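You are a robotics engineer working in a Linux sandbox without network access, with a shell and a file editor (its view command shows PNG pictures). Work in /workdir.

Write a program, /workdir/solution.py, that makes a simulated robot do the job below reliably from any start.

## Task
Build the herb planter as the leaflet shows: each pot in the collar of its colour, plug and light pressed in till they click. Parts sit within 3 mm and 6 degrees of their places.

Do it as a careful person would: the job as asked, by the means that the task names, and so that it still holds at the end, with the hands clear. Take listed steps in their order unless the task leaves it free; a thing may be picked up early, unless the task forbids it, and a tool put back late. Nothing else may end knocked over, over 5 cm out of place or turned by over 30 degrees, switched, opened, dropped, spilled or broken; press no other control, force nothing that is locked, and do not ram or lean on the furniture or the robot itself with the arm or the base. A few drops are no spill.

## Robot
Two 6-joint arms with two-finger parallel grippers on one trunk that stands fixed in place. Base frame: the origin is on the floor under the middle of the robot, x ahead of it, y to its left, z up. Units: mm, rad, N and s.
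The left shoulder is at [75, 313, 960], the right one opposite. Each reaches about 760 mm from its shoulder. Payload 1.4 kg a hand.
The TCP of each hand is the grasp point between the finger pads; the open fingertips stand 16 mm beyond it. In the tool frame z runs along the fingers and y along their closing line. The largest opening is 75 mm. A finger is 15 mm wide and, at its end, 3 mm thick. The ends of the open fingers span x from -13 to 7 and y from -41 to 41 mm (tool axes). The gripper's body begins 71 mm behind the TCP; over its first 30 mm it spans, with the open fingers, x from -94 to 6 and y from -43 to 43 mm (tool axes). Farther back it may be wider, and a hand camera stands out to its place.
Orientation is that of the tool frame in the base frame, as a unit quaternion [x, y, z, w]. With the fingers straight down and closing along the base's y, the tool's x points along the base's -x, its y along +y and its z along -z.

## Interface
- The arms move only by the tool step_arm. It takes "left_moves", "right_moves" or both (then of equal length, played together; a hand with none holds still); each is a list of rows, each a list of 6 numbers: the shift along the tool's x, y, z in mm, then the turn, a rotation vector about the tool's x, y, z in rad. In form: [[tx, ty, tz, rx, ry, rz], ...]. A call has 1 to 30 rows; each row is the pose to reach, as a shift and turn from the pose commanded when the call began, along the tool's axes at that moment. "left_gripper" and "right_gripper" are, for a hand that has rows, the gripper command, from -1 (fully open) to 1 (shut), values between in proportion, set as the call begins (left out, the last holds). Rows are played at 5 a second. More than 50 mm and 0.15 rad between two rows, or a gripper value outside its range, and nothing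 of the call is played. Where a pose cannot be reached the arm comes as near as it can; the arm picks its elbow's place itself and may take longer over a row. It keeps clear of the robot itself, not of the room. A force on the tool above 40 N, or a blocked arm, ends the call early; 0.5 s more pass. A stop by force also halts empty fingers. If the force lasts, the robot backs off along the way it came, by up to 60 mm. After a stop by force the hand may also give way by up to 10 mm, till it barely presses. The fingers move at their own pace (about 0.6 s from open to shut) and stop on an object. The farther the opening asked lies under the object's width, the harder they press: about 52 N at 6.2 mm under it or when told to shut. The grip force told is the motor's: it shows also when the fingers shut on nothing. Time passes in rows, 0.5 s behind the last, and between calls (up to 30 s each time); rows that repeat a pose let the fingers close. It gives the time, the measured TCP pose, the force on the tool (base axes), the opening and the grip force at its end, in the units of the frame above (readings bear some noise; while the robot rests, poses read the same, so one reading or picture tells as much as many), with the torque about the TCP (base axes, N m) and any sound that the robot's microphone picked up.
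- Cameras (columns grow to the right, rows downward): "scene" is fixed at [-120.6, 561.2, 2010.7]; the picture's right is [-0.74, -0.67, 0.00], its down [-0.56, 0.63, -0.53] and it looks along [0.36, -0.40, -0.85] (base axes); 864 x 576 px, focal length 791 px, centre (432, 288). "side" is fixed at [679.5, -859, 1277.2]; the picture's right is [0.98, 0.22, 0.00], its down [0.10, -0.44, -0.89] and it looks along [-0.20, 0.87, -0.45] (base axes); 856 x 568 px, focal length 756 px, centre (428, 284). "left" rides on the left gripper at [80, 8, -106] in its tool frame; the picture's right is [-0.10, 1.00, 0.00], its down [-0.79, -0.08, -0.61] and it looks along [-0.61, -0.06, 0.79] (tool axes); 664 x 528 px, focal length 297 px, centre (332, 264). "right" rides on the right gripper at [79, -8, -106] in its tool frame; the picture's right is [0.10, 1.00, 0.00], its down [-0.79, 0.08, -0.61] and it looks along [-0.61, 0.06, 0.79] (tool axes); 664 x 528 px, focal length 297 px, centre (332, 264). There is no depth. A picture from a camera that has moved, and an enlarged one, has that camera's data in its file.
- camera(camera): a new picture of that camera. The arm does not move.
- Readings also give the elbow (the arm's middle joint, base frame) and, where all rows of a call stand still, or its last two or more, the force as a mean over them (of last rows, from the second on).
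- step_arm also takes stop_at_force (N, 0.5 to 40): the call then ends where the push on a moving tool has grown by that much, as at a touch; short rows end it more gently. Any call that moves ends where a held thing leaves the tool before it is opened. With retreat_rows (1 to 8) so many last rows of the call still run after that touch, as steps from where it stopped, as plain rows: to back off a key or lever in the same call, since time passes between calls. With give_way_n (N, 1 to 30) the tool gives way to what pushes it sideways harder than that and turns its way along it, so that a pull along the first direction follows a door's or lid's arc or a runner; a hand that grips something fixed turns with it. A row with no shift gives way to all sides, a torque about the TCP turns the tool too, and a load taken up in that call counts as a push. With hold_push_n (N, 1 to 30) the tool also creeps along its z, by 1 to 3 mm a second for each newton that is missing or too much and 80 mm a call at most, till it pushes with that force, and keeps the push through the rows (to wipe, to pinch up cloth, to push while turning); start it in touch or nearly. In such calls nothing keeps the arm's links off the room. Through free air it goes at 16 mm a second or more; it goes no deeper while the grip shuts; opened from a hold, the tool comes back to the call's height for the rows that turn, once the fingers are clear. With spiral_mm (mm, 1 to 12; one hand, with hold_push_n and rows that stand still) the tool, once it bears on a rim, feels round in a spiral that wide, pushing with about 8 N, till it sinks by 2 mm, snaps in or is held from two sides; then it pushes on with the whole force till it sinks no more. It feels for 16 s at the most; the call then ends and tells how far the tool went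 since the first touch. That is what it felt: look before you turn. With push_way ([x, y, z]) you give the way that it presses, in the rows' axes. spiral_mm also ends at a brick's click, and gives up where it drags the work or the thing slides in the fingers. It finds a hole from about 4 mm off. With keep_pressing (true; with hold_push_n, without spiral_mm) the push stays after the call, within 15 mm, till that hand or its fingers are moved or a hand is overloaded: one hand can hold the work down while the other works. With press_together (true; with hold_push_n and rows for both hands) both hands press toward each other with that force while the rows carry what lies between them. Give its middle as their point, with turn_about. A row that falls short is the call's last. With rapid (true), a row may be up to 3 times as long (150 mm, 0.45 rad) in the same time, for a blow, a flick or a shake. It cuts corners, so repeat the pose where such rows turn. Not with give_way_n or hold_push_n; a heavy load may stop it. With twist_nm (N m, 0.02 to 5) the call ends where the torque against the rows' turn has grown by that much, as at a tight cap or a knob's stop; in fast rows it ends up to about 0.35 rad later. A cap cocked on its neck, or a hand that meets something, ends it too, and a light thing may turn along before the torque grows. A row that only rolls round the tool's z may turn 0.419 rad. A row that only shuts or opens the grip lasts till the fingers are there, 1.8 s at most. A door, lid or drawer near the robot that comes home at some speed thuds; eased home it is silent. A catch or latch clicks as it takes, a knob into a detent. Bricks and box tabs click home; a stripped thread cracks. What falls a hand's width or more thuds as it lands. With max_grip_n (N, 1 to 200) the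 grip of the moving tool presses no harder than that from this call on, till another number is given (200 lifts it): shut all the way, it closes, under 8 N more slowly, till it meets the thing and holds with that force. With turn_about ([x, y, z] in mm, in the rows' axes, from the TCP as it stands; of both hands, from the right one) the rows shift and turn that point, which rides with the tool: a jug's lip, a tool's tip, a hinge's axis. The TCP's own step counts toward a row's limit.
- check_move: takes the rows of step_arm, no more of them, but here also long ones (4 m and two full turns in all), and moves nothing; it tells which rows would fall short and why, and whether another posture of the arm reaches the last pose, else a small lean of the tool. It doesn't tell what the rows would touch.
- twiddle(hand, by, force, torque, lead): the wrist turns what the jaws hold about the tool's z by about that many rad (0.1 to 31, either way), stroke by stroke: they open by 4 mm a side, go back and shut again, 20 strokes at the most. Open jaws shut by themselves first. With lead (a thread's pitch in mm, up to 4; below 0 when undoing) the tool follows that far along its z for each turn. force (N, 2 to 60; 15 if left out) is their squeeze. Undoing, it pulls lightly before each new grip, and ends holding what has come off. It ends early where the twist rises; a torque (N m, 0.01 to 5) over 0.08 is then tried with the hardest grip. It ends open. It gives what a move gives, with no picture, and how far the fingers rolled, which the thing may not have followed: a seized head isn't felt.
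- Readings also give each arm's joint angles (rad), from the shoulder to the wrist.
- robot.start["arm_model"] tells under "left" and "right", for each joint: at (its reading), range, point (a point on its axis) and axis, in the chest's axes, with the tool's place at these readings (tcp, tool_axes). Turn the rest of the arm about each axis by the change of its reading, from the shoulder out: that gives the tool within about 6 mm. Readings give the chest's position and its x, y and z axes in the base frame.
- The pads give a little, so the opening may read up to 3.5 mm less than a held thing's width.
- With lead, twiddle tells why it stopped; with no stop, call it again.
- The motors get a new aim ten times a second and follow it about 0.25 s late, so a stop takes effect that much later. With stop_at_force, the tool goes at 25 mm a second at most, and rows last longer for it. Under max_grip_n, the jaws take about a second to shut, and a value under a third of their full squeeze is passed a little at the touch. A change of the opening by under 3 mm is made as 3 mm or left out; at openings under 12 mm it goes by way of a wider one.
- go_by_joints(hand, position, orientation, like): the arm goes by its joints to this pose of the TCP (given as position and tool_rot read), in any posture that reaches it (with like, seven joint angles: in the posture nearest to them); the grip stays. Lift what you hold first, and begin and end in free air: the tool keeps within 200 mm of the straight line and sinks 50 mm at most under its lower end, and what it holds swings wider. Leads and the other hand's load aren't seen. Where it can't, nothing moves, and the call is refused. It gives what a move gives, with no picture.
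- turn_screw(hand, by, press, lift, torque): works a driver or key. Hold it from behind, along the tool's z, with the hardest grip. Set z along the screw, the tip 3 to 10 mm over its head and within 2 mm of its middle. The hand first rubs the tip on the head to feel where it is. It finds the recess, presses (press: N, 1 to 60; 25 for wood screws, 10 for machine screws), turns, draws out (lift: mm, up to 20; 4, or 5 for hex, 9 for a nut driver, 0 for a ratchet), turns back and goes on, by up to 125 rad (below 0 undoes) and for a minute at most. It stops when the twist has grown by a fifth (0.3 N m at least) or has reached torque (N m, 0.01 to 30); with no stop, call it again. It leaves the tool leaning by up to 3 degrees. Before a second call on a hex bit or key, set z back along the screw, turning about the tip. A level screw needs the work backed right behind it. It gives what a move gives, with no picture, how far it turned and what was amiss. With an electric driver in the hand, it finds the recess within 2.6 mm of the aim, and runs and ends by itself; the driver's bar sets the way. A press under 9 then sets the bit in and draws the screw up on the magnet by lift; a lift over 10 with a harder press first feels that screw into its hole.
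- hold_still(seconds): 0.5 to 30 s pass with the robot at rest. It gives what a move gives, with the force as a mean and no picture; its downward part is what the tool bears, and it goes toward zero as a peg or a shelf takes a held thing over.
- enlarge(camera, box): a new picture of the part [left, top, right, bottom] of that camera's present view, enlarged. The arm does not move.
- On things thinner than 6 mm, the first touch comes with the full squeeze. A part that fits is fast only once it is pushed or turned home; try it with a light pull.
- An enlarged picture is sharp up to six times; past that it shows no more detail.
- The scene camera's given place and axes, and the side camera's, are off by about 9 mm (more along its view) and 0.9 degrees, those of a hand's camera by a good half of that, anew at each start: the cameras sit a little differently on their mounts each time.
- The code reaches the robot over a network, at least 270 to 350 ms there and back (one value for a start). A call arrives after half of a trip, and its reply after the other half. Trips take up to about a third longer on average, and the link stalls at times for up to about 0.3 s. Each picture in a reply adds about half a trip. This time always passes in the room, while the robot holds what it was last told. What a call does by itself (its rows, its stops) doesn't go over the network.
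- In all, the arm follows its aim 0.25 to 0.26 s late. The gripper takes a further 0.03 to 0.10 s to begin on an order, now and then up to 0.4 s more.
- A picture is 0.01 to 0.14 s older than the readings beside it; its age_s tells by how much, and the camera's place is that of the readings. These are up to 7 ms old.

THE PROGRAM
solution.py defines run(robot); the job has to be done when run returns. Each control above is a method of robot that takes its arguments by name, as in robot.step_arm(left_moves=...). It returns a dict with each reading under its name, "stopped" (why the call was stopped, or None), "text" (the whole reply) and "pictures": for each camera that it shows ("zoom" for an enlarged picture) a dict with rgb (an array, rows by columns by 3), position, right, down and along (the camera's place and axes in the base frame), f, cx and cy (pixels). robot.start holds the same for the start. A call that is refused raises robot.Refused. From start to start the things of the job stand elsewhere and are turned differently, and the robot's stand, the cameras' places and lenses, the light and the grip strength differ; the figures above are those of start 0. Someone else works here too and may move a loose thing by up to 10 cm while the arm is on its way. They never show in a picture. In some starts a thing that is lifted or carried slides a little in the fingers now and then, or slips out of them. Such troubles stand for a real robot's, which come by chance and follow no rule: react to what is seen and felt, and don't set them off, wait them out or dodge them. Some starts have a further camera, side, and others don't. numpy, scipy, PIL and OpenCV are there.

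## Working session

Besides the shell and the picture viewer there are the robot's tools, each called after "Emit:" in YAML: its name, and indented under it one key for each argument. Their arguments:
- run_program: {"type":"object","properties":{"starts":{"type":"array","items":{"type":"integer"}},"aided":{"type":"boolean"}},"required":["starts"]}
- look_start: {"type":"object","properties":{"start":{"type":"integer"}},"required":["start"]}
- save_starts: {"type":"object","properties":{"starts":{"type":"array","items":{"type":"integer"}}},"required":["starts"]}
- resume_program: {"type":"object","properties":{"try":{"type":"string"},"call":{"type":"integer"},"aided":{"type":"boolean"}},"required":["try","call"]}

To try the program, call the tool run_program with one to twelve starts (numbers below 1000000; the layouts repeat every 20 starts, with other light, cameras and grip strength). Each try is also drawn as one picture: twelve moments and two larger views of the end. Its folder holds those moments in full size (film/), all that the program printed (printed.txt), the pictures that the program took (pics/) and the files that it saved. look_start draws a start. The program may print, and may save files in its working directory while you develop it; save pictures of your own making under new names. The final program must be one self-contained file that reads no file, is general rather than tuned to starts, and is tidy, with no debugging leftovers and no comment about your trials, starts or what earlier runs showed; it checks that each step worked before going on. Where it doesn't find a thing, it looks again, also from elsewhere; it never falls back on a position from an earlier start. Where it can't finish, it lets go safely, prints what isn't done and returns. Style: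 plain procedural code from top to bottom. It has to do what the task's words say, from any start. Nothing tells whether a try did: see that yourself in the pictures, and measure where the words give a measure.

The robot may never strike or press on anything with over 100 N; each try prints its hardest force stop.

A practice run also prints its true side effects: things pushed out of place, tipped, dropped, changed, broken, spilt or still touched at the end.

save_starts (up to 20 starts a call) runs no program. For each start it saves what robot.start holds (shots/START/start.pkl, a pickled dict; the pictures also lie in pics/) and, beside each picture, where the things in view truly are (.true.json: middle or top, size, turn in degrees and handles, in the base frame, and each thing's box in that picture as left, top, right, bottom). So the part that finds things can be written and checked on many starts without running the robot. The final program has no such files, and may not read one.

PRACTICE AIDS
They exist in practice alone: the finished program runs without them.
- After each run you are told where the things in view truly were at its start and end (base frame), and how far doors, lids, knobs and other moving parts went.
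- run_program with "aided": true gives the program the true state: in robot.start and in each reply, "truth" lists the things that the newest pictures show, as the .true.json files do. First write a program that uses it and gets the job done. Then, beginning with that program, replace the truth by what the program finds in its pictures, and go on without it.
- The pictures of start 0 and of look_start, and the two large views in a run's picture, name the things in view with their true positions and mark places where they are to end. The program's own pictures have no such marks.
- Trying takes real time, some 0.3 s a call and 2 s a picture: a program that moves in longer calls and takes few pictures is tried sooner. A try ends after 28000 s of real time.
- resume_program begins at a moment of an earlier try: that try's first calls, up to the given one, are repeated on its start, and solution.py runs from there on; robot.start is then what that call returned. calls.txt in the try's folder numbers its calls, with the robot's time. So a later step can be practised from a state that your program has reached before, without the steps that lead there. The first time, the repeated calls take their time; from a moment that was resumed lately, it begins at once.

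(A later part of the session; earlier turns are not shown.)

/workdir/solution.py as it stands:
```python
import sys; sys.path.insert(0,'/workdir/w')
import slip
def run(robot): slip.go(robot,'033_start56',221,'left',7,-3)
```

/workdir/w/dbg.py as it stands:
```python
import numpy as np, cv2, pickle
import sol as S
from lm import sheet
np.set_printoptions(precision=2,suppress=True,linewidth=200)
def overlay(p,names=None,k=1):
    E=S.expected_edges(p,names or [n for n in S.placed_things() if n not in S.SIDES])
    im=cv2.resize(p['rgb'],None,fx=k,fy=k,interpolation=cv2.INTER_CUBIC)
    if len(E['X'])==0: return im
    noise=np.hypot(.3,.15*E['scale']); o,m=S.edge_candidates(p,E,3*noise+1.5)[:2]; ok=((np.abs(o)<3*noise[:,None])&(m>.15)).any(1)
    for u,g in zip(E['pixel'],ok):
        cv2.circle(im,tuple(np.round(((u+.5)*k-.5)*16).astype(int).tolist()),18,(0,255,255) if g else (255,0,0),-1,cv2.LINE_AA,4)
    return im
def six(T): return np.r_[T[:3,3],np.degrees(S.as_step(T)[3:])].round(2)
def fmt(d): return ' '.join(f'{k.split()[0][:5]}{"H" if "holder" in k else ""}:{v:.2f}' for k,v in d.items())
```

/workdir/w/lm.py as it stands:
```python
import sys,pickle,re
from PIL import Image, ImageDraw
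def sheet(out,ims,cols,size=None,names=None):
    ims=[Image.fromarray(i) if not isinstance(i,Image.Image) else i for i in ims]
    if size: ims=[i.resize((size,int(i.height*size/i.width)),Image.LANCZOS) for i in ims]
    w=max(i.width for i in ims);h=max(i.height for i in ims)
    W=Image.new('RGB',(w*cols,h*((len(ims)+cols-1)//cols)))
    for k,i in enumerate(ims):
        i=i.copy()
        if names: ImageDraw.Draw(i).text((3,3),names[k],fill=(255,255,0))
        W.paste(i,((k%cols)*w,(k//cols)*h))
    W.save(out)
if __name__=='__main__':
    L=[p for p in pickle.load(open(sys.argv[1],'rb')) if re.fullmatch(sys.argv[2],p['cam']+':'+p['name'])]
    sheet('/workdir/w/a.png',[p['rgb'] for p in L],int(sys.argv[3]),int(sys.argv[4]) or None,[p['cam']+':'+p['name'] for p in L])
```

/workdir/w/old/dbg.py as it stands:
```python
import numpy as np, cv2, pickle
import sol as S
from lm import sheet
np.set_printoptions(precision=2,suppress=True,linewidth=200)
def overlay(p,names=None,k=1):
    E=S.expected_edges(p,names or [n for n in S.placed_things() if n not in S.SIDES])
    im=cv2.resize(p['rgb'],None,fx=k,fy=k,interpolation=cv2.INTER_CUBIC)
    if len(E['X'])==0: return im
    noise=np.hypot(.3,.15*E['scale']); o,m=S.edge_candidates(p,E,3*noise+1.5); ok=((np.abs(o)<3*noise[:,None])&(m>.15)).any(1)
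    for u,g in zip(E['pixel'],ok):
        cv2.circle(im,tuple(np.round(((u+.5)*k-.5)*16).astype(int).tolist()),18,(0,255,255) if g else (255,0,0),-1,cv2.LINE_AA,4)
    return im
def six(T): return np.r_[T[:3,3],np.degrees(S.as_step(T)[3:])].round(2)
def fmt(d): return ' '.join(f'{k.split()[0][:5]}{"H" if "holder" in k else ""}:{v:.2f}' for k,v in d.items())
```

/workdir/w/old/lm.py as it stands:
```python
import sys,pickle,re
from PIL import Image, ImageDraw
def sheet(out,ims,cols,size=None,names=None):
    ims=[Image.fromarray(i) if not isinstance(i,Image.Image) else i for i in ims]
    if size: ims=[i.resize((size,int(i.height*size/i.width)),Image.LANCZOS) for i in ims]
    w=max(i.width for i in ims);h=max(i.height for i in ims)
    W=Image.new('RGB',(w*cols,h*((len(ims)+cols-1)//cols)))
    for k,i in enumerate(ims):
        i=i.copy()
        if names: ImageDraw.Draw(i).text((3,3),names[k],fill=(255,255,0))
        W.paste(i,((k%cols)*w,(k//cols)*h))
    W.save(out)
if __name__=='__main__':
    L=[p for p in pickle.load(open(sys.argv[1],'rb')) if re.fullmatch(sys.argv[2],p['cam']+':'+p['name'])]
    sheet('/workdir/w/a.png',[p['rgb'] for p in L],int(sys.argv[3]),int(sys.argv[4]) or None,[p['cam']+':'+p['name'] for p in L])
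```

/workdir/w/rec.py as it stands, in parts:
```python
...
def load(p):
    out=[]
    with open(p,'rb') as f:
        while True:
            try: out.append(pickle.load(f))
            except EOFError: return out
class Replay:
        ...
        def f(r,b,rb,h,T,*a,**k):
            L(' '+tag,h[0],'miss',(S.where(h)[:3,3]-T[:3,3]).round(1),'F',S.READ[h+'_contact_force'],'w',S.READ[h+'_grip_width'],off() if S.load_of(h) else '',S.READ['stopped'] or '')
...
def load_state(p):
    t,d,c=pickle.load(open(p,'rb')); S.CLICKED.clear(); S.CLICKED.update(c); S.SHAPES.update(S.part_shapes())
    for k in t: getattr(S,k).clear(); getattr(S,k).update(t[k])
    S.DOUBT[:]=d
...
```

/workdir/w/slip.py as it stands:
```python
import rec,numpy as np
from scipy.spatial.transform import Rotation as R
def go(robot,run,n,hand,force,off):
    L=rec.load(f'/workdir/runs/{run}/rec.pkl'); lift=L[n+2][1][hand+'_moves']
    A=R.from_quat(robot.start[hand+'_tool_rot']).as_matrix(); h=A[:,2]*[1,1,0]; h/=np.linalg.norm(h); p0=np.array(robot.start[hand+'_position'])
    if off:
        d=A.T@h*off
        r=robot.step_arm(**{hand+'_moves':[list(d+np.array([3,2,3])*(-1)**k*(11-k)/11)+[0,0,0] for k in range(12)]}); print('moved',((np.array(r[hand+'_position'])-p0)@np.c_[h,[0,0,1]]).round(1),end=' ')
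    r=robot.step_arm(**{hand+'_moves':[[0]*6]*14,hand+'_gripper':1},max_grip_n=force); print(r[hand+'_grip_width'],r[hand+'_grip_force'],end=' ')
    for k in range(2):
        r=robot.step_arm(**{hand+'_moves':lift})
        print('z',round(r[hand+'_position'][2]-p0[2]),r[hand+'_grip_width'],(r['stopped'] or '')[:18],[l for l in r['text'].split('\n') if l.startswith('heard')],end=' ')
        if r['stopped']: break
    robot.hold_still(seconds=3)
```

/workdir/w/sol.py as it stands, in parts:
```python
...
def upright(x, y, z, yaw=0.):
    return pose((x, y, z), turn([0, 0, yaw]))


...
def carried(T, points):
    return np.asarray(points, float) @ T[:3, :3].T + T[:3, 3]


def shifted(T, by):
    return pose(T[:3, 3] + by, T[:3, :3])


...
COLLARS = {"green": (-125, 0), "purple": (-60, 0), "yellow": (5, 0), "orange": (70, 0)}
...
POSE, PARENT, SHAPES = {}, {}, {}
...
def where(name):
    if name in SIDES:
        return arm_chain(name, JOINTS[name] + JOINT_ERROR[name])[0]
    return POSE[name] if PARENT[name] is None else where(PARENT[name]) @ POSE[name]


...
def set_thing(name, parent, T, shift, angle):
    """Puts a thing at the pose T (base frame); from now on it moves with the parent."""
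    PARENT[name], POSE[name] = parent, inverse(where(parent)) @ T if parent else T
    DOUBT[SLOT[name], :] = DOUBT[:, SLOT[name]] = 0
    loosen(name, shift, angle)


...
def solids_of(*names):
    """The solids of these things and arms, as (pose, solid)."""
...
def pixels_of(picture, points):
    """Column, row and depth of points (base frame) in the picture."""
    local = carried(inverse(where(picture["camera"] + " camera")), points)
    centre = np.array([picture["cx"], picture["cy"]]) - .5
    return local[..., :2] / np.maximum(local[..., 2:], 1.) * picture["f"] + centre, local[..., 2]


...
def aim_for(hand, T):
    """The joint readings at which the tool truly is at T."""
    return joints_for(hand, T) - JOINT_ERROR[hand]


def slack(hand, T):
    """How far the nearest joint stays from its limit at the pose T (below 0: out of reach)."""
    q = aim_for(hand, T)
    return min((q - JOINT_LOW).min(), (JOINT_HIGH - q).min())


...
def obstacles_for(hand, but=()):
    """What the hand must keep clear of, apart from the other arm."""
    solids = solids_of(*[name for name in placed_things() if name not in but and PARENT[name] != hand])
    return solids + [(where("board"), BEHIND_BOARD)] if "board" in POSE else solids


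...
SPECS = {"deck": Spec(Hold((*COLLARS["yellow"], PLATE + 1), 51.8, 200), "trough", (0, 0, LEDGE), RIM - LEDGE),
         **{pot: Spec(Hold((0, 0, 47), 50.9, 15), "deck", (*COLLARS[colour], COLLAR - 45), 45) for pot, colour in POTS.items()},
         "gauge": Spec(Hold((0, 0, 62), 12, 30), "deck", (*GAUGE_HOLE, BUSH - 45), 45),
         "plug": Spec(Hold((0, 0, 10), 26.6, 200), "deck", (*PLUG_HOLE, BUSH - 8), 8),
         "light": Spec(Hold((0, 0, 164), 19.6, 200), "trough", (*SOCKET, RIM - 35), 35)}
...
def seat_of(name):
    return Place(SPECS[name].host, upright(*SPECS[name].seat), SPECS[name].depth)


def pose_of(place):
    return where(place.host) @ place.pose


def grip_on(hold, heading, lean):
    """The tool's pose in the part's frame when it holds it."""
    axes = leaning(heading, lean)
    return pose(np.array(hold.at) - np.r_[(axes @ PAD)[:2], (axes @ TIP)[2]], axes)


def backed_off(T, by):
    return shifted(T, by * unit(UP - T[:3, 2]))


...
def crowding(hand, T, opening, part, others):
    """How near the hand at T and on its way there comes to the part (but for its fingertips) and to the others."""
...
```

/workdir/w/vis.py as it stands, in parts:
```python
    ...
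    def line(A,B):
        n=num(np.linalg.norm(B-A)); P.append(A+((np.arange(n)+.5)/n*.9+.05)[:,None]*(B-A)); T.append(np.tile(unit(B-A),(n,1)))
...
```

Emit:
resume_program:
  try: "033_start56"
  call: 221

```text
start 56: the program ran to its end; ended at 533 s after 5 calls; force stops 0; side effects: hp thyme is still touched; picture: runs/036_start56/film.png
truly, at the start (base frame, mm): pot deck middle [550.0, 175.0, 780.0], turned 0.0 degrees; basil net pot middle [430.0, -400.0, 791.0], turned -90.0 degrees; thyme net pot middle [425.0, 280.0, 791.0], turned -90.0 degrees; chive net pot middle [430.0, -315.0, 791.0], turned -90.0 degrees; parsley net pot middle [510.0, 280.0, 791.0], turned -90.0 degrees; water gauge middle [585.0, 280.0, 806.0], turned -90.0 degrees; filler plug middle [505.0, -320.0, 772.0], turned -90.0 degrees; planter light middle [597.0, -360.0, 851.0], turned -90.0 degrees
truly, at the end (base frame, mm): pot deck middle [580.0, -71.0, 830.0], turned -90.0 degrees; basil net pot middle [430.0, -400.0, 791.0], turned -90.0 degrees; thyme net pot middle [420.0, 281.0, 832.0], turned -93.0 degrees; chive net pot middle [581.0, -76.0, 822.0], turned -38.0 degrees; parsley net pot middle [581.0, -141.0, 822.0], turned -107.0 degrees; water gauge middle [585.0, 280.0, 806.0], turned -90.0 degrees; filler plug middle [505.0, -320.0, 772.0], turned -90.0 degrees; planter light middle [597.0, -360.0, 851.0], turned -90.0 degrees; hand coffee mill crank middle [642.0, 242.0, 565.0], turned to 0.0 degrees (shut 0.0, open 360.0); planter board middle [550.0, -70.0, 778.0], turned -90.0 degrees; herb trough middle [590.0, -70.0, 796.0], turned -90.0 degrees; nutcracker middle [785.0, 500.0, 784.0], turned -90.0 degrees
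truly, parts that move: hand coffee mill crank turns from 0 (shut) to 360 (open) degrees: 0 at the start, 0 to 0 on the way, 0 at the end
moved [-5.5 -0.1] 50.0 14.2 z 19 50.0  [] z 43 49.6  []
```

```bash
cd /workdir; sed -i "s/slip.go(.*/slip.go(robot,'033_start56',221,'left',7,-3)/" solution.py
```

```text
(no output)
```

Emit:
resume_program:
  try: "033_start56"
  call: 221

```text
start 56: the program ran to its end; ended at 533 s after 5 calls; force stops 0; side effects: hp thyme is still touched; picture: runs/037_start56/film.png
truly, at the start (base frame, mm): pot deck middle [550.0, 175.0, 780.0], turned 0.0 degrees; basil net pot middle [430.0, -400.0, 791.0], turned -90.0 degrees; thyme net pot middle [425.0, 280.0, 791.0], turned -90.0 degrees; chive net pot middle [430.0, -315.0, 791.0], turned -90.0 degrees; parsley net pot middle [510.0, 280.0, 791.0], turned -90.0 degrees; water gauge middle [585.0, 280.0, 806.0], turned -90.0 degrees; filler plug middle [505.0, -320.0, 772.0], turned -90.0 degrees; planter light middle [597.0, -360.0, 851.0], turned -90.0 degrees
truly, at the end (base frame, mm): pot deck middle [580.0, -71.0, 830.0], turned -90.0 degrees; basil net pot middle [430.0, -400.0, 791.0], turned -90.0 degrees; thyme net pot middle [420.0, 282.0, 834.0], turned -90.0 degrees; chive net pot middle [581.0, -76.0, 822.0], turned -38.0 degrees; parsley net pot middle [581.0, -141.0, 822.0], turned -107.0 degrees; water gauge middle [585.0, 280.0, 806.0], turned -90.0 degrees; filler plug middle [505.0, -320.0, 772.0], turned -90.0 degrees; planter light middle [597.0, -360.0, 851.0], turned -90.0 degrees; hand coffee mill crank middle [642.0, 242.0, 565.0], turned to 0.0 degrees (shut 0.0, open 360.0); planter board middle [550.0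, -70.0, 778.0], turned -90.0 degrees; herb trough middle [590.0, -70.0, 796.0], turned -90.0 degrees; nutcracker middle [785.0, 500.0, 784.0], turned -90.0 degrees
truly, parts that move: hand coffee mill crank turns from 0 (shut) to 360 (open) degrees: 0 at the start, 0 to 0 on the way, 0 at the end
moved [-1.9  0.2] 50.4 5.9 z 20 50.4  [] z 44 50.4  []
```

```bash
cd /workdir/w; python - <<'E'
import rec
from lm import *
L=rec.load('/workdir/runs/033_start56/rec.pkl')
ims=[list(L[i][2]['pictures'].values())[0]['rgb'] for i in (228,229,230,232)]
print([(L[i][0],L[i][1].get('camera')) for i in range(226,234)])
sheet('a.png',ims,2,620)
E
```

```text
[('step_arm', None), ('step_arm', None), ('enlarge', 'scene'), ('enlarge', 'scene'), ('camera', 'left'), ('camera', 'right'), ('camera', 'side'), ('step_arm', None)]
```

View /workdir/w/a.png

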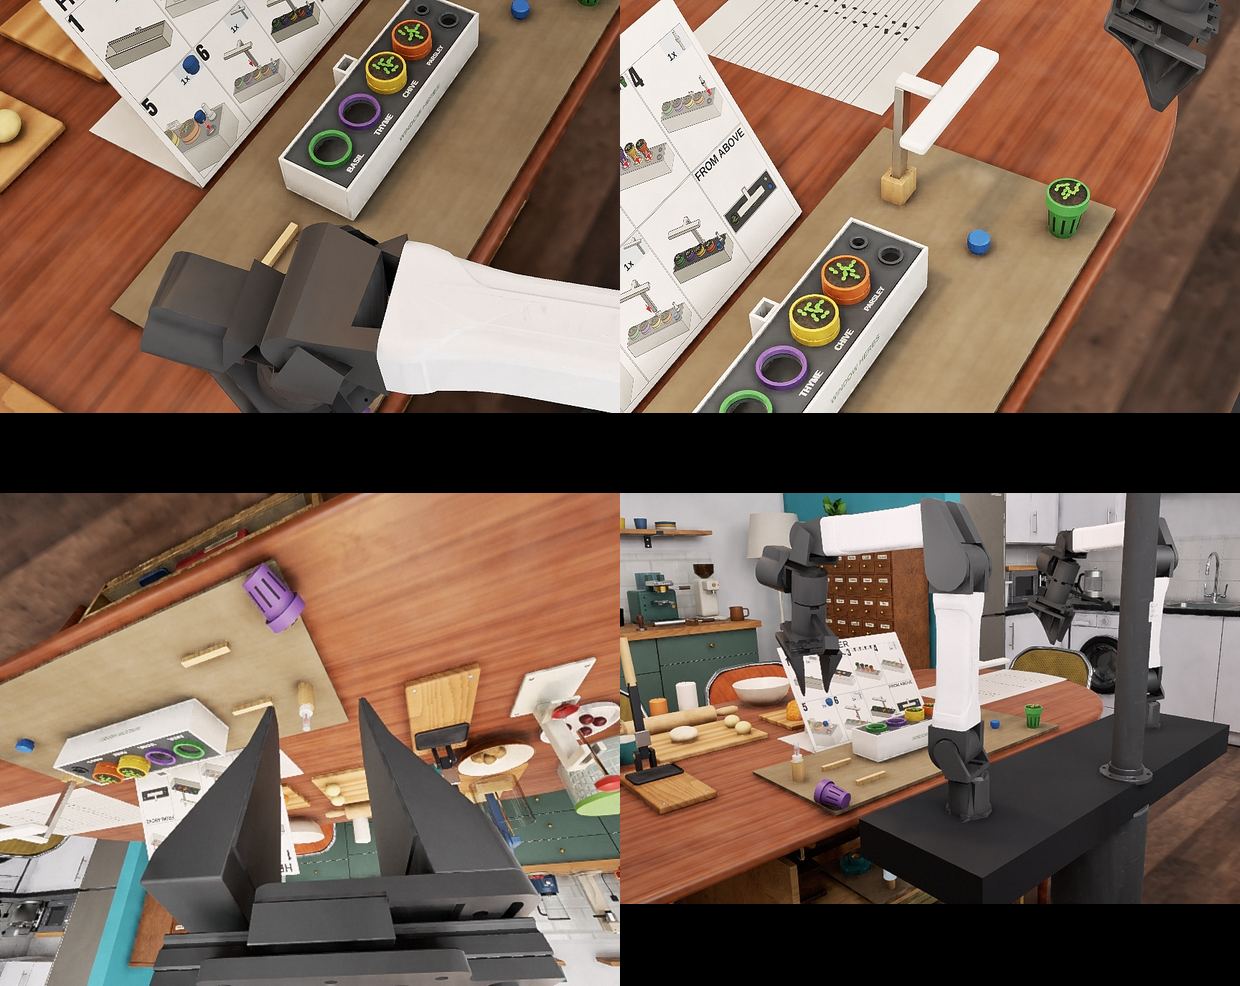

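```bash
cd /workdir/w; cat > k4.py <<'E'
import rec,sol as S,numpy as np,glob,pickle
np.set_printoptions(precision=2,suppress=True,linewidth=200)
for s in (57,61):
    run=f'/workdir/runs/033_start{s}'; n=sorted(int(f.split('state')[-1][:-4]) for f in glob.glob(run+'/state[0-9]*.pkl'))[1]
    rec.load_state(f'{run}/state{n}.pkl'); S.set_thing('deck','board',S.where('board')@S.upright(-245,0,12,np.pi/2),1,1)
    st,goal=S.where('deck'),S.pose_of(S.seat_of('deck')); hand='left'
    for col in ('yellow','purple'):
      R=[]; hold=S.SPECS['deck'].hold._replace(at=(*S.COLLARS[col],6))
      for lean in range(20,66,5):
        for h in np.arange(-30,120,7.5):
            g=S.grip_on(hold,h*S.DEG,lean*S.DEG)
            sl=[S.slack(hand,T) for T in (st@g,S.backed_off(st@g,45),goal@g,S.shifted(goal,33*S.UP)@g,S.backed_off(goal@g,45))]
            if min(sl)>-.15: R.append((min(sl),lean,h,np.array(sl),S.crowding(hand,st@g,70,S.solids_of('deck'),S.obstacles_for(hand,['deck'])),S.crowding(hand,goal@g,59,[(goal,x) for x in S.SHAPES['deck']]+S.solids_of('trough'),S.obstacles_for(hand,['deck','trough']))))
      for r in sorted([r for r in R if r[4]+r[5]<99],key=lambda r:-r[0])[:4]: print(s,col,r[1],r[2],r[3],'%.1f %.1f'%r[4:],np.degrees(S.aim_for(hand,st@S.grip_on(hold,r[2]*S.DEG,r[1]*S.DEG))).round(),np.degrees(S.aim_for(hand,goal@S.grip_on(hold,r[2]*S.DEG,r[1]*S.DEG))).round())
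E
python k4.py; cat > g8.py <<'E'
import rec,sol as S,numpy as np,cv2
L=rec.load('/workdir/runs/033_start56/rec.pkl'); rec.load_state('/workdir/runs/033_start56/state250.pkl')
for n in (228,240,241,242):
    if L[n][1].get('camera')=='scene': print(n)
ims=[]
for n in (240+2,):
    pass
def rect(p,z):
    B=S.where('board'); xs,ys=np.meshgrid(np.arange(-310,-180,.25),np.arange(-150,150,.25),indexing='ij')
    u=S.pixels_of(p,S.carried(B,np.stack([xs,ys,0*xs+z],-1)))[0].astype(np.float32)
    im=cv2.remap(p['rgb'],u[...,0],u[...,1],cv2.INTER_LINEAR)
    for y in range(-150,150,10): cv2.line(im,((y+150)*4,0),((y+150)*4,12 if y%50 else 30),(255,255,0),1)
    for x in range(-310,-180,10): cv2.line(im,(0,(x+310)*4),(12 if x%50 else 30,(x+310)*4),(255,255,0),1)
    return im
n=[i for i in range(233,250) if L[i][0]=='enlarge' and L[i][1]['camera']=='scene']; print(n)
cv2.imwrite('a.png',rect(dict(L[n[2]][2]['pictures']['zoom'],camera='scene'),12)[...,::-1])
E
python g8.py
```

```text
57 purple 55 37.5 [0.53 0.51 0.6  0.56 0.68] 4.8 2.2 [-30.  41. 107.   8.  50. -55.] [-25.  52.  76.   5. -22.  15.]
57 purple 60 30.0 [0.54 0.51 0.63 0.6  0.71] 3.3 2.2 [-30.  39. 117. -12.  49. -42.] [-23.  53.  78.  -0. -31.  19.]
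57 purple 50 52.5 [0.53 0.51 0.56 0.51 0.64] 2.8 2.6 [-29.  48.  88.  39.  50. -78.] [-29.  52.  73.   9.  -6.   4.]
57 purple 50 45.0 [0.56 0.55 0.53 0.47 0.6 ] 2.5 2.3 [-29.  44.  97.  26.  48. -66.] [-27.  53.  71.  12. -13.  10.]
61 purple 55 37.5 [0.55 0.53 0.62 0.57 0.69] 4.8 2.2 [-29.  40. 108.   8.  49. -56.] [-25.  52.  77.   4. -22.  14.]
61 purple 60 30.0 [0.55 0.53 0.65 0.61 0.73] 3.3 2.2 [-30.  38. 117. -12.  48. -43.] [-23.  53.  79.  -1. -31.  18.]
61 purple 55 30.0 [0.61 0.59 0.54 0.49 0.6 ] 2.1 1.9 [-28.  37. 114.  -4.  44. -46.] [-24.  54.  72.   9. -29.  20.]
61 purple 50 52.5 [0.55 0.49 0.57 0.52 0.64] 2.8 2.6 [-29.  47.  89.  38.  49. -79.] [-29.  51.  74.   9.  -7.   3.]
228
242
[235, 236, 242, 243]
```

View /workdir/w/a.png

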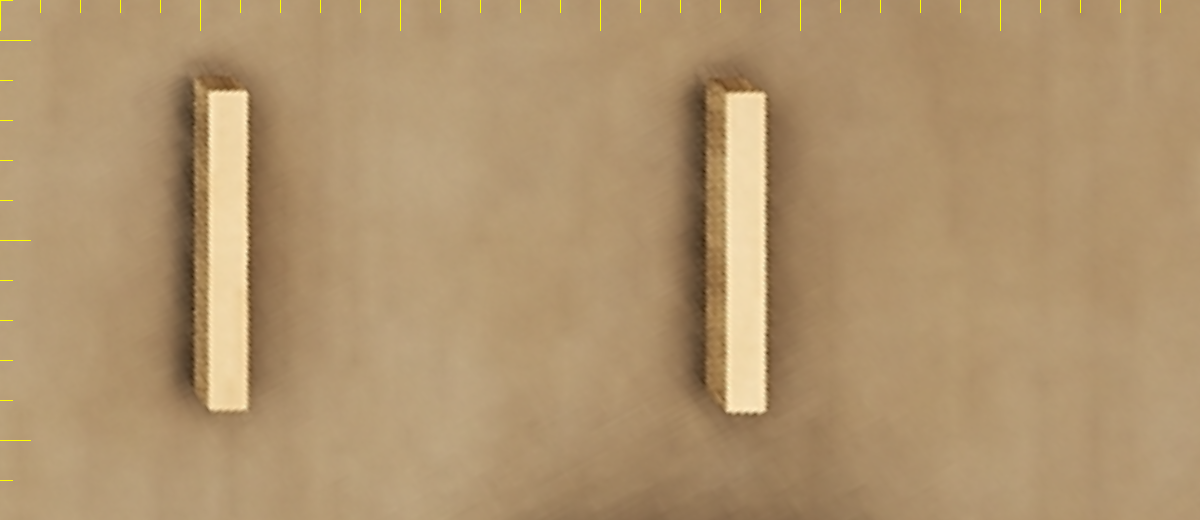

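```bash
cd /workdir; ls; wc -l src/*.py; cat src/p1_model.py
```

```text
pics
runs
shots
solution.py
src
src_v1
src_v2
start0
w
  322 src/p1_model.py
  396 src/p2_world.py
  168 src/p3_motion.py
  132 src/p4_find.py
  130 src/p5_plan.py
  236 src/p6_steps.py
 1384 total
"""Builds the herb planter: deck, four pots, water gauge, filler plug, light.

The parts' shapes are known; where they are is found in the pictures. Every look
fits the shapes' edges to the pictures, and so corrects the parts' poses, the
cameras' poses and the arms' joint errors together. Units: mm, rad, N.
"""
import collections
import contextlib
import functools
import itertools

import cv2
import numpy as np
from scipy.spatial import ConvexHull
from scipy.spatial.transform import Rotation

DEG = np.pi / 180
UP = np.array([0., 0., 1.])


class Trouble(Exception):
    """A step that cannot be finished."""


# ---------------------------------------------------------------- poses (4 x 4 matrices)

def turn(vector):
    return cv2.Rodrigues(np.array(vector, float))[0]


def pose(position=(0, 0, 0), axes=np.eye(3)):
    T = np.eye(4)
    T[:3, :3], T[:3, 3] = axes, position
    return T


def upright(x, y, z, yaw=0.):
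    return pose((x, y, z), turn([0, 0, yaw]))


def inverse(T):
    return pose(-T[:3, :3].T @ T[:3, 3], T[:3, :3].T)


def carried(T, points):
    return np.asarray(points, float) @ T[:3, :3].T + T[:3, 3]


def shifted(T, by):
    return pose(T[:3, 3] + by, T[:3, :3])


def as_step(T):
    """A pose as six numbers: its shift and its rotation vector."""
    return np.r_[T[:3, 3], Rotation.from_matrix(T[:3, :3]).as_rotvec()]


def unit(v):
    return v / np.maximum(np.linalg.norm(v, axis=-1, keepdims=True), 1e-9)


def tilt_of(T):
    return np.arccos(np.clip(T[2, 2], -1, 1))


def heading_of(T):
    return np.arctan2(T[1, 0], T[0, 0])


# ---------------------------------------------------------------- shapes

def hull(colour, corners, bevel=0.):
    """A convex solid: the hull of the corners, grown by the bevel."""
    corners = np.array(corners, float)
    h = ConvexHull(corners)
    edges = [corners[np.delete(h.simplices[i], k)]
             for i, near in enumerate(h.neighbors) for k, j in enumerate(near)
             if i < j and h.equations[i, :3] @ h.equations[j, :3] < .9999]
    middle = corners.mean(0)
    return dict(colour=colour, bevel=bevel, edges=edges, middle=middle,
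                planes=np.unique(h.equations.round(6), axis=0) - [0, 0, 0, bevel],
                radius=np.linalg.norm(corners - middle, axis=1).max() + 2 * bevel)


def box(colour, xs, ys, zs, bevel=0.):
    spans = [(min(span) + bevel, max(span) - bevel) for span in (xs, ys, zs)]
    return hull(colour, list(itertools.product(*spans)), bevel)


def drum(colour, zs, radii, bore=0., at=(0, 0), bevel=0.):
    """An upright cylinder or cone, with a bore if one is given."""
    radii = np.broadcast_to(radii, 2).astype(float)
    return dict(colour=colour, bevel=bevel, zs=zs, radii=radii, bore=bore,
                middle=np.r_[at, np.mean(zs)], radius=np.hypot(radii.max(), (zs[1] - zs[0]) / 2))


def ring(radius, z, count=16, at=(0, 0)):
    a = np.arange(count) * 2 * np.pi / count
    return np.c_[at[0] + radius * np.cos(a), at[1] + radius * np.sin(a), np.full(count, z)]


def frame(half_x, half_y, z, at=(0, 0), pitch=20):
    xs, ys = (np.linspace(-h, h, int(2 * h / pitch) + 2) for h in (half_x, half_y))
    points = [(x, y, z) for x in xs for y in ys if abs(x) == half_x or abs(y) == half_y]
    return np.array(points) + np.r_[at, 0]


# Each part's origin is the middle of its foot. The x of trough and deck points to the
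# end with the small holes, their y to the back, where the light's socket is.
COLLARS = {"green": (-125, 0), "purple": (-60, 0), "yellow": (5, 0), "orange": (70, 0)}
POTS = {"parsley pot": "orange", "chive pot": "yellow", "thyme pot": "purple", "basil pot": "green"}
GAUGE_HOLE, PLUG_HOLE, SOCKET = (133, 20), (133, -20), (0, 60.4)
RIM, LEDGE, PLATE, COLLAR, BUSH = 70, 62, 5, 14, 9


def part_shapes():
    shapes = {
        "board": [box("board", (-395, 395), (-165, 165), (-11, 0), .5)],
        "trough": [box("white", (-165, 165), (-50, -46), (0, RIM), 1),
                   box("white", (-165, 165), (46, 50), (0, RIM), 1),
                   box("white", (-165, -161), (-50, 50), (0, RIM), 1),
                   box("white", (161, 165), (-50, 50), (0, RIM), 1),
                   box("white", (-163, 163), (-48, 48), (0, 4)),
                   box("white", (-14.4, 14.4), (49, 70.8), (25, RIM), .5)],
        "deck": [box("deck", (-160, 160), (-45, 45), (0, PLATE))],
        "plug": [drum("blue", (0, 8), (9.2, 10), bevel=.3), drum("blue", (8, 21.2), 13.3, bevel=1)],
        "gauge": [drum("white", (0, 45), 6, bevel=.5), drum("white", (45, 58), 10.5, bevel=.5),
                  drum("glass", (58, 85.6), 6, bevel=.5)],
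        "gauge holder": [drum("wood", (0, 46), 13.6, bevel=.5)],
        "light": [box("metal", (-9.8, 9.8), (-5.9, 5.9), (0, 170.5), .8),
                  box("white", (-9.8, 9.8), (-50, 5.9), (170.5, 180), 2),
                  box("white", (-95.1, 95.1), (-76.2, -45), (168.4, 182.2), 5)],
        "light holder": [box("wood", (-16, 16), (-14.5, 14.5), (0, 35), .5)]}
    for pot, colour in POTS.items():
        shapes["deck"] += [drum("dark", (0, PLATE - .01), 22.1, 22, COLLARS[colour]),
                           drum(colour, (PLATE, COLLAR), 25.9, 22, COLLARS[colour], .4)]
        shapes[pot] = [drum(colour, (0, 45), (16.5, 21.3)), drum(colour, (45, 60), 25.45, 22.3, bevel=.5),
                       drum("soil", (46, 57), 22.4)]
    for at, bore in ((GAUGE_HOLE, 6.5), (PLUG_HOLE, 10.5)):
        shapes["deck"] += [drum("dark", (0, BUSH - .5), bore + .1, bore, at),
                           drum("deck", (PLATE, BUSH), bore + 4, bore + .05, at)]
    shapes["deck"][0]["holes"] = [(s["middle"], s["bore"]) for s in shapes["deck"] if s["colour"] == "dark"]
    return shapes


# Corners of a finger's pieces: x and z in the tool frame, and the finger's thickness there.
FINGER_END = [(-5, 16, 2.6), (5.3, 16, 2.6), (-16, 5, 4.8), (4.8, -8, 7.4), (-25.5, -8, 7.4)]
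FINGER_MIDDLE = [(5, -8, 7.6), (-27, -8, 7.6), (7, -38, 22), (-60, -38, 18)]
FINGER_ROOT = [(7, -38, 22), (-60, -38, 18), (7, -66, 32), (-98, -66, 28), (-98, -52, 22)]
HAND_BODY = [box("robot", (-96, 8), (-46, 46), (-92, -66)), box("robot", (-92, -4), (-38, 38), (-205, -92)),
             box("robot", (-10, 80), (-14, 14), (-130, -114)), box("robot", (84, 104), (-24, 24), (-136, -108))]
LINKS = [box("robot", (-45, 45), (-42, 42), (-45, 310)), box("robot", (-75, 40), (-45, 45), (-45, 290)),
         box("robot", (-55, 45), (-45, 45), (-35, 110))]


@functools.lru_cache(None)
def hand_shapes(opening):
    return [hull(colour, [(x, side * (opening / 2 + y), z) for x, z, thick in corners for y in (0, thick)])
            for colour, corners in (("finger", FINGER_END), ("robot", FINGER_MIDDLE), ("robot", FINGER_ROOT))
            for side in (1, -1)] + HAND_BODY


# Colours: log brightness and its spread; log red/green and log blue/green; their spread
# along and across the way of growing saturation.
COLOURS = {"white": (5.4, .22, .01, -.03, .05, .045), "deck": (4.7, .42, .03, -.03, .05, .045),
           "dark": (3.7, .35, .02, -.04, .09, .06), "finger": (3.9, .4, .02, -.02, .08, .06),
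           "board": (4.9, .4, .16, -.25, .06, .045), "wood": (4.9, .3, .24, -.44, .07, .045),
           "soil": (4.3, .4, .17, -.22, .09, .06), "red": (4.9, .35, .55, -.03, .16, .07),
           "green": (4.7, .55, -.46, -.6, .2, .08), "purple": (4.6, .6, .35, .47, .15, .07),
           "yellow": (4.9, .45, .15, -1., .22, .08), "orange": (4.45, .5, .71, -.8, .2, .09),
           "blue": (4.8, .45, -.52, .39, .15, .08)}


def part_marks():
    """For each part: groups of points that show a colour (True) or do not show it (False)."""
    marks = {
        "board": [("board", True, frame(385, 155, 0, pitch=30)), ("board", False, frame(412, 182, 0, pitch=30))],
        "trough": [("white", True, np.vstack([frame(161, 46, RIM), frame(161, 46, 3)])),
                   ("white", False, np.vstack([frame(172, 57, RIM), frame(172, 57, 0)]))],
        "deck": [(colour, True, ring(24, COLLAR, at=at)) for colour, at in COLLARS.items()]
        + [("deck", True, frame(154, 39, PLATE))],
        "plug": [("blue", True, np.vstack([ring(10, 21, 8), ring(5, 15, 4)])), ("blue", False, ring(22, 16))],
        "gauge": [("white", True, ring(8, 57, 8)), ("red", True, ring(1, 70, 3)),
                  ("white", False, ring(20, 52)), ("red", False, ring(13, 70))],
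        "light": [("white", True, frame(89, 11, 180, (0, -60.6), 12)), ("white", True, frame(5, 18, 178, (0, -18), 8)),
                  ("white", False, np.array([p for p in frame(104, 26, 176, (0, -60.6), 12) if abs(p[0]) > 19 or p[1] < -60])),
                  ("white", False, np.array([p for p in frame(19, 24, 176, (0, -8), 8) if p[1] > -30]))],
        "gauge holder": [("wood", True, np.vstack([ring(9, 12, 6), ring(9, 28, 6)]))],
        "light holder": [("wood", True, np.vstack([frame(12, 11, 12), frame(13, 12, 30)]))]}
    for pot, colour in POTS.items():
        marks[pot] = [(colour, True, ring(24, 59)), (colour, False, ring(14, 60)), (colour, False, ring(36, 56)),
                      ("soil", True, ring(15, 58))]
    return marks


MARKS = part_marks()


def ray_to_solid(solid, eye, ways):
    """How far each ray goes till it meets the solid (inf where it misses)."""
    if "planes" in solid:
        normals, offsets = solid["planes"][:, :3], solid["planes"][:, 3]
        slope = ways @ normals.T + 1e-12
        t = -(normals @ eye + offsets) / slope
        enter, leave = np.where(slope < 0, t, -np.inf).max(1), np.where(slope > 0, t, np.inf).min(1)
        met = (enter < leave) & (enter > 0)
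        for middle, bore in solid.get("holes", ()):
            met &= np.linalg.norm((eye + enter[:, None] * ways - middle)[:, :2], axis=1) > bore + .01
        return np.where(met, enter, np.inf)
    (z0, z1), (r0, r1), bore = solid["zs"], solid["radii"], solid["bore"]
    eye = eye - np.r_[solid["middle"][:2], z0]
    found = []
    for z, radius in ((0, r0), (z1 - z0, r1)):
        t = (z - eye[2]) / (ways[:, 2] + 1e-12)
        off = np.linalg.norm(eye[:2] + t[:, None] * ways[:, :2], axis=1)
        found.append(np.where((off <= radius) & (off >= bore), t, np.inf))
    for radius, taper, sign in ((r0, (r1 - r0) / (z1 - z0), -1), (bore, 0, 1))[:2 if bore else 1]:
        level = radius + taper * eye[2]
        a = ways[:, 0] ** 2 + ways[:, 1] ** 2 - (taper * ways[:, 2]) ** 2 + 1e-12
        b = ways[:, :2] @ eye[:2] - taper * level * ways[:, 2]
        root = b * b - a * (eye[:2] @ eye[:2] - level * level)
        t = (-b + sign * np.sqrt(np.maximum(root, 0))) / a
        z = eye[2] + t * ways[:, 2]
        found.append(np.where((root > 0) & (z >= 0) & (z <= z1 - z0), t, np.inf))
    return np.where(np.array(found) > 0, found, np.inf).min(0)


def distance_to_solid(solid, points):
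    """About how far each point lies outside the solid (below 0: inside)."""
    if "planes" in solid:
        over = points @ solid["planes"][:, :3].T + solid["planes"][:, 3]
    else:
        off = np.linalg.norm(points[:, :2] - solid["middle"][:2], axis=1)
        over = np.c_[off - np.interp(points[:, 2], solid["zs"], solid["radii"]),
                     solid["zs"][0] - points[:, 2], points[:, 2] - solid["zs"][1]]
    two = np.sort(over, axis=1)[:, -2:]
    return np.where(two[:, 0] > 0, np.minimum(np.hypot(*two.T), 1.25 * two[:, 1]), two[:, 1])


def edge_points(solid, eye, pitch):
    """Points along the solid's edges and outline as seen from the eye: places, tangents, edge numbers."""
    bevel, lines, runs = solid["bevel"], solid.get("edges", []), []
    if "zs" in solid:
        (z0, z1), (r0, r1), bore, at = solid["zs"], solid["radii"], solid["bore"], solid["middle"][:2]
        ends = [(r0 - bevel, z0 + bevel), (r1 - bevel, z1 - bevel)]
        for radius, z in ends + [(bore + bevel, z) for _, z in ends if bore]:
            circle = ring(1, 0, max(12, int(2 * np.pi * radius / pitch)))
            runs.append((circle * radius + np.r_[at, z], np.cross(UP, circle)))
        e = eye - np.r_[at, z0]
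        half = np.arccos(np.clip((r0 + (r1 - r0) / (z1 - z0) * e[2]) / np.hypot(*e[:2]), -1, 1))
        lines = [np.array([np.r_[at + radius * np.array([np.cos(a), np.sin(a)]), z] for radius, z in ends])
                 for a in np.arctan2(e[1], e[0]) + np.array([-half, half])]
    for a, b in lines:
        count = max(2, int(np.linalg.norm(b - a) / pitch))
        share = (np.arange(count) + .5) / count * .92 + .04
        runs.append((a + share[:, None] * (b - a), np.tile(unit(b - a), (count, 1))))
    return (np.vstack([r[0] for r in runs]), np.vstack([r[1] for r in runs]),
            np.concatenate([np.full(len(r[0]), k) for k, r in enumerate(runs)]))


# ---------------------------------------------------------------- the arms

SIDES = {"left": 1, "right": -1}
OTHER = {"left": "right", "right": "left"}
UPPER_ARM, FOREARM, FOREARM_SLANT = 264., np.hypot(245, 60), np.arctan2(60, 245)
SHOULDER_OUT, WRIST, WRIST_TO_TCP = 20., 74., np.array([44., 0, 166.3])
TOOL_AHEAD = np.array([[0, 0, 1], [0, 1, 0], [-1, 0, 0.]])
JOINT_LOW = np.array([-2.4, -1.4, .72, -1.42, -1.4, -1.93])    # for planning: the elbow keeps some bend
JOINT_HIGH = np.array([2.4, 1.9, 2.6, 1.42, 1.4, 1.93])
JOINT_SPARE = np.array([.1, .1, .36, .1, .1, .1])              # how much farther the joints may be commanded


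def arm_chain(hand, q):
    """The tool's pose at the joint angles q, and each joint's point and axis."""
    base = POSE[hand + " mount"][:3, :3] @ turn([0, 0, q[0]])
    upper = base @ turn([0, q[1], 0])
    fore = upper @ turn([0, q[2] - FOREARM_SLANT, 0])
    wrist = upper @ turn([0, q[2] + q[3] - np.pi / 2, 0])
    tool = wrist @ turn([0, 0, q[4]]) @ TOOL_AHEAD @ turn([0, 0, q[5]])
    points = np.cumsum([POSE[hand + " mount"][:3, 3], base[:, 0] * SHOULDER_OUT, upper[:, 2] * UPPER_ARM, fore[:, 2] * FOREARM,
                        wrist[:, 0] * WRIST, np.zeros(3)], axis=0)
    axes = np.array([base[:, 2], base[:, 1], base[:, 1], base[:, 1], wrist[:, 2], tool[:, 2]])
    return pose(points[5] + tool @ WRIST_TO_TCP, tool), points, axes


def arm_solids(hand, q, opening):
    """The hand's and the arm's solids, as (pose, solid)."""
    T, points, axes = arm_chain(hand, q)
    solids = [(T, solid) for solid in hand_shapes(round(opening, 1))]
    for start, end, link in zip(points[1:], points[2:], LINKS):
        along = unit(end - start)
        solids.append((pose(start, np.c_[np.cross(axes[1], along), axes[1], along]), link))
    return solids


def joints_for(hand, T):
    """Joint angles for a tool pose; out of reach, the elbow comes out straight."""
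    T = inverse(POSE[hand + " mount"]) @ T
    w = T[:3, 3] - T[:3, :3] @ WRIST_TO_TCP
    swing = np.arctan2(w[1], w[0])
    tool = turn([0, 0, -swing]) @ T[:3, :3]
    pitch, yaw = np.arctan2(-tool[2, 2], tool[0, 2]), np.arcsin(np.clip(tool[1, 2], -1, 1))
    rest = (turn([0, pitch, 0]) @ turn([0, 0, yaw]) @ TOOL_AHEAD).T @ tool
    out, up = np.hypot(w[0], w[1]) - SHOULDER_OUT - WRIST * np.cos(pitch), w[2] + WRIST * np.sin(pitch)
    bend = np.arccos(np.clip((out ** 2 + up ** 2 - UPPER_ARM ** 2 - FOREARM ** 2) / (2 * UPPER_ARM * FOREARM), -1, 1))
    shoulder = np.arctan2(out, up) - np.arctan2(FOREARM * np.sin(bend), UPPER_ARM + FOREARM * np.cos(bend))
    elbow = bend + FOREARM_SLANT
    return np.array([swing, shoulder, elbow, pitch - shoulder - elbow + np.pi / 2, yaw,
                     np.arctan2(rest[1, 0], rest[0, 0])])


def jacobian(hand, q):
    """Speed of the TCP and turn of the tool (base axes) for each joint."""
    T, points, axes = arm_chain(hand, q)
    return np.vstack([np.cross(axes, T[:3, 3] - points).T, axes.T])


def leaning(heading, lean):
    """Tool axes with the closing line level and the fingers leaning from straight down toward the heading."""
    return turn([0, 0, heading]) @ turn([0, -lean, 0]) @ np.diag([-1., 1, -1])
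```

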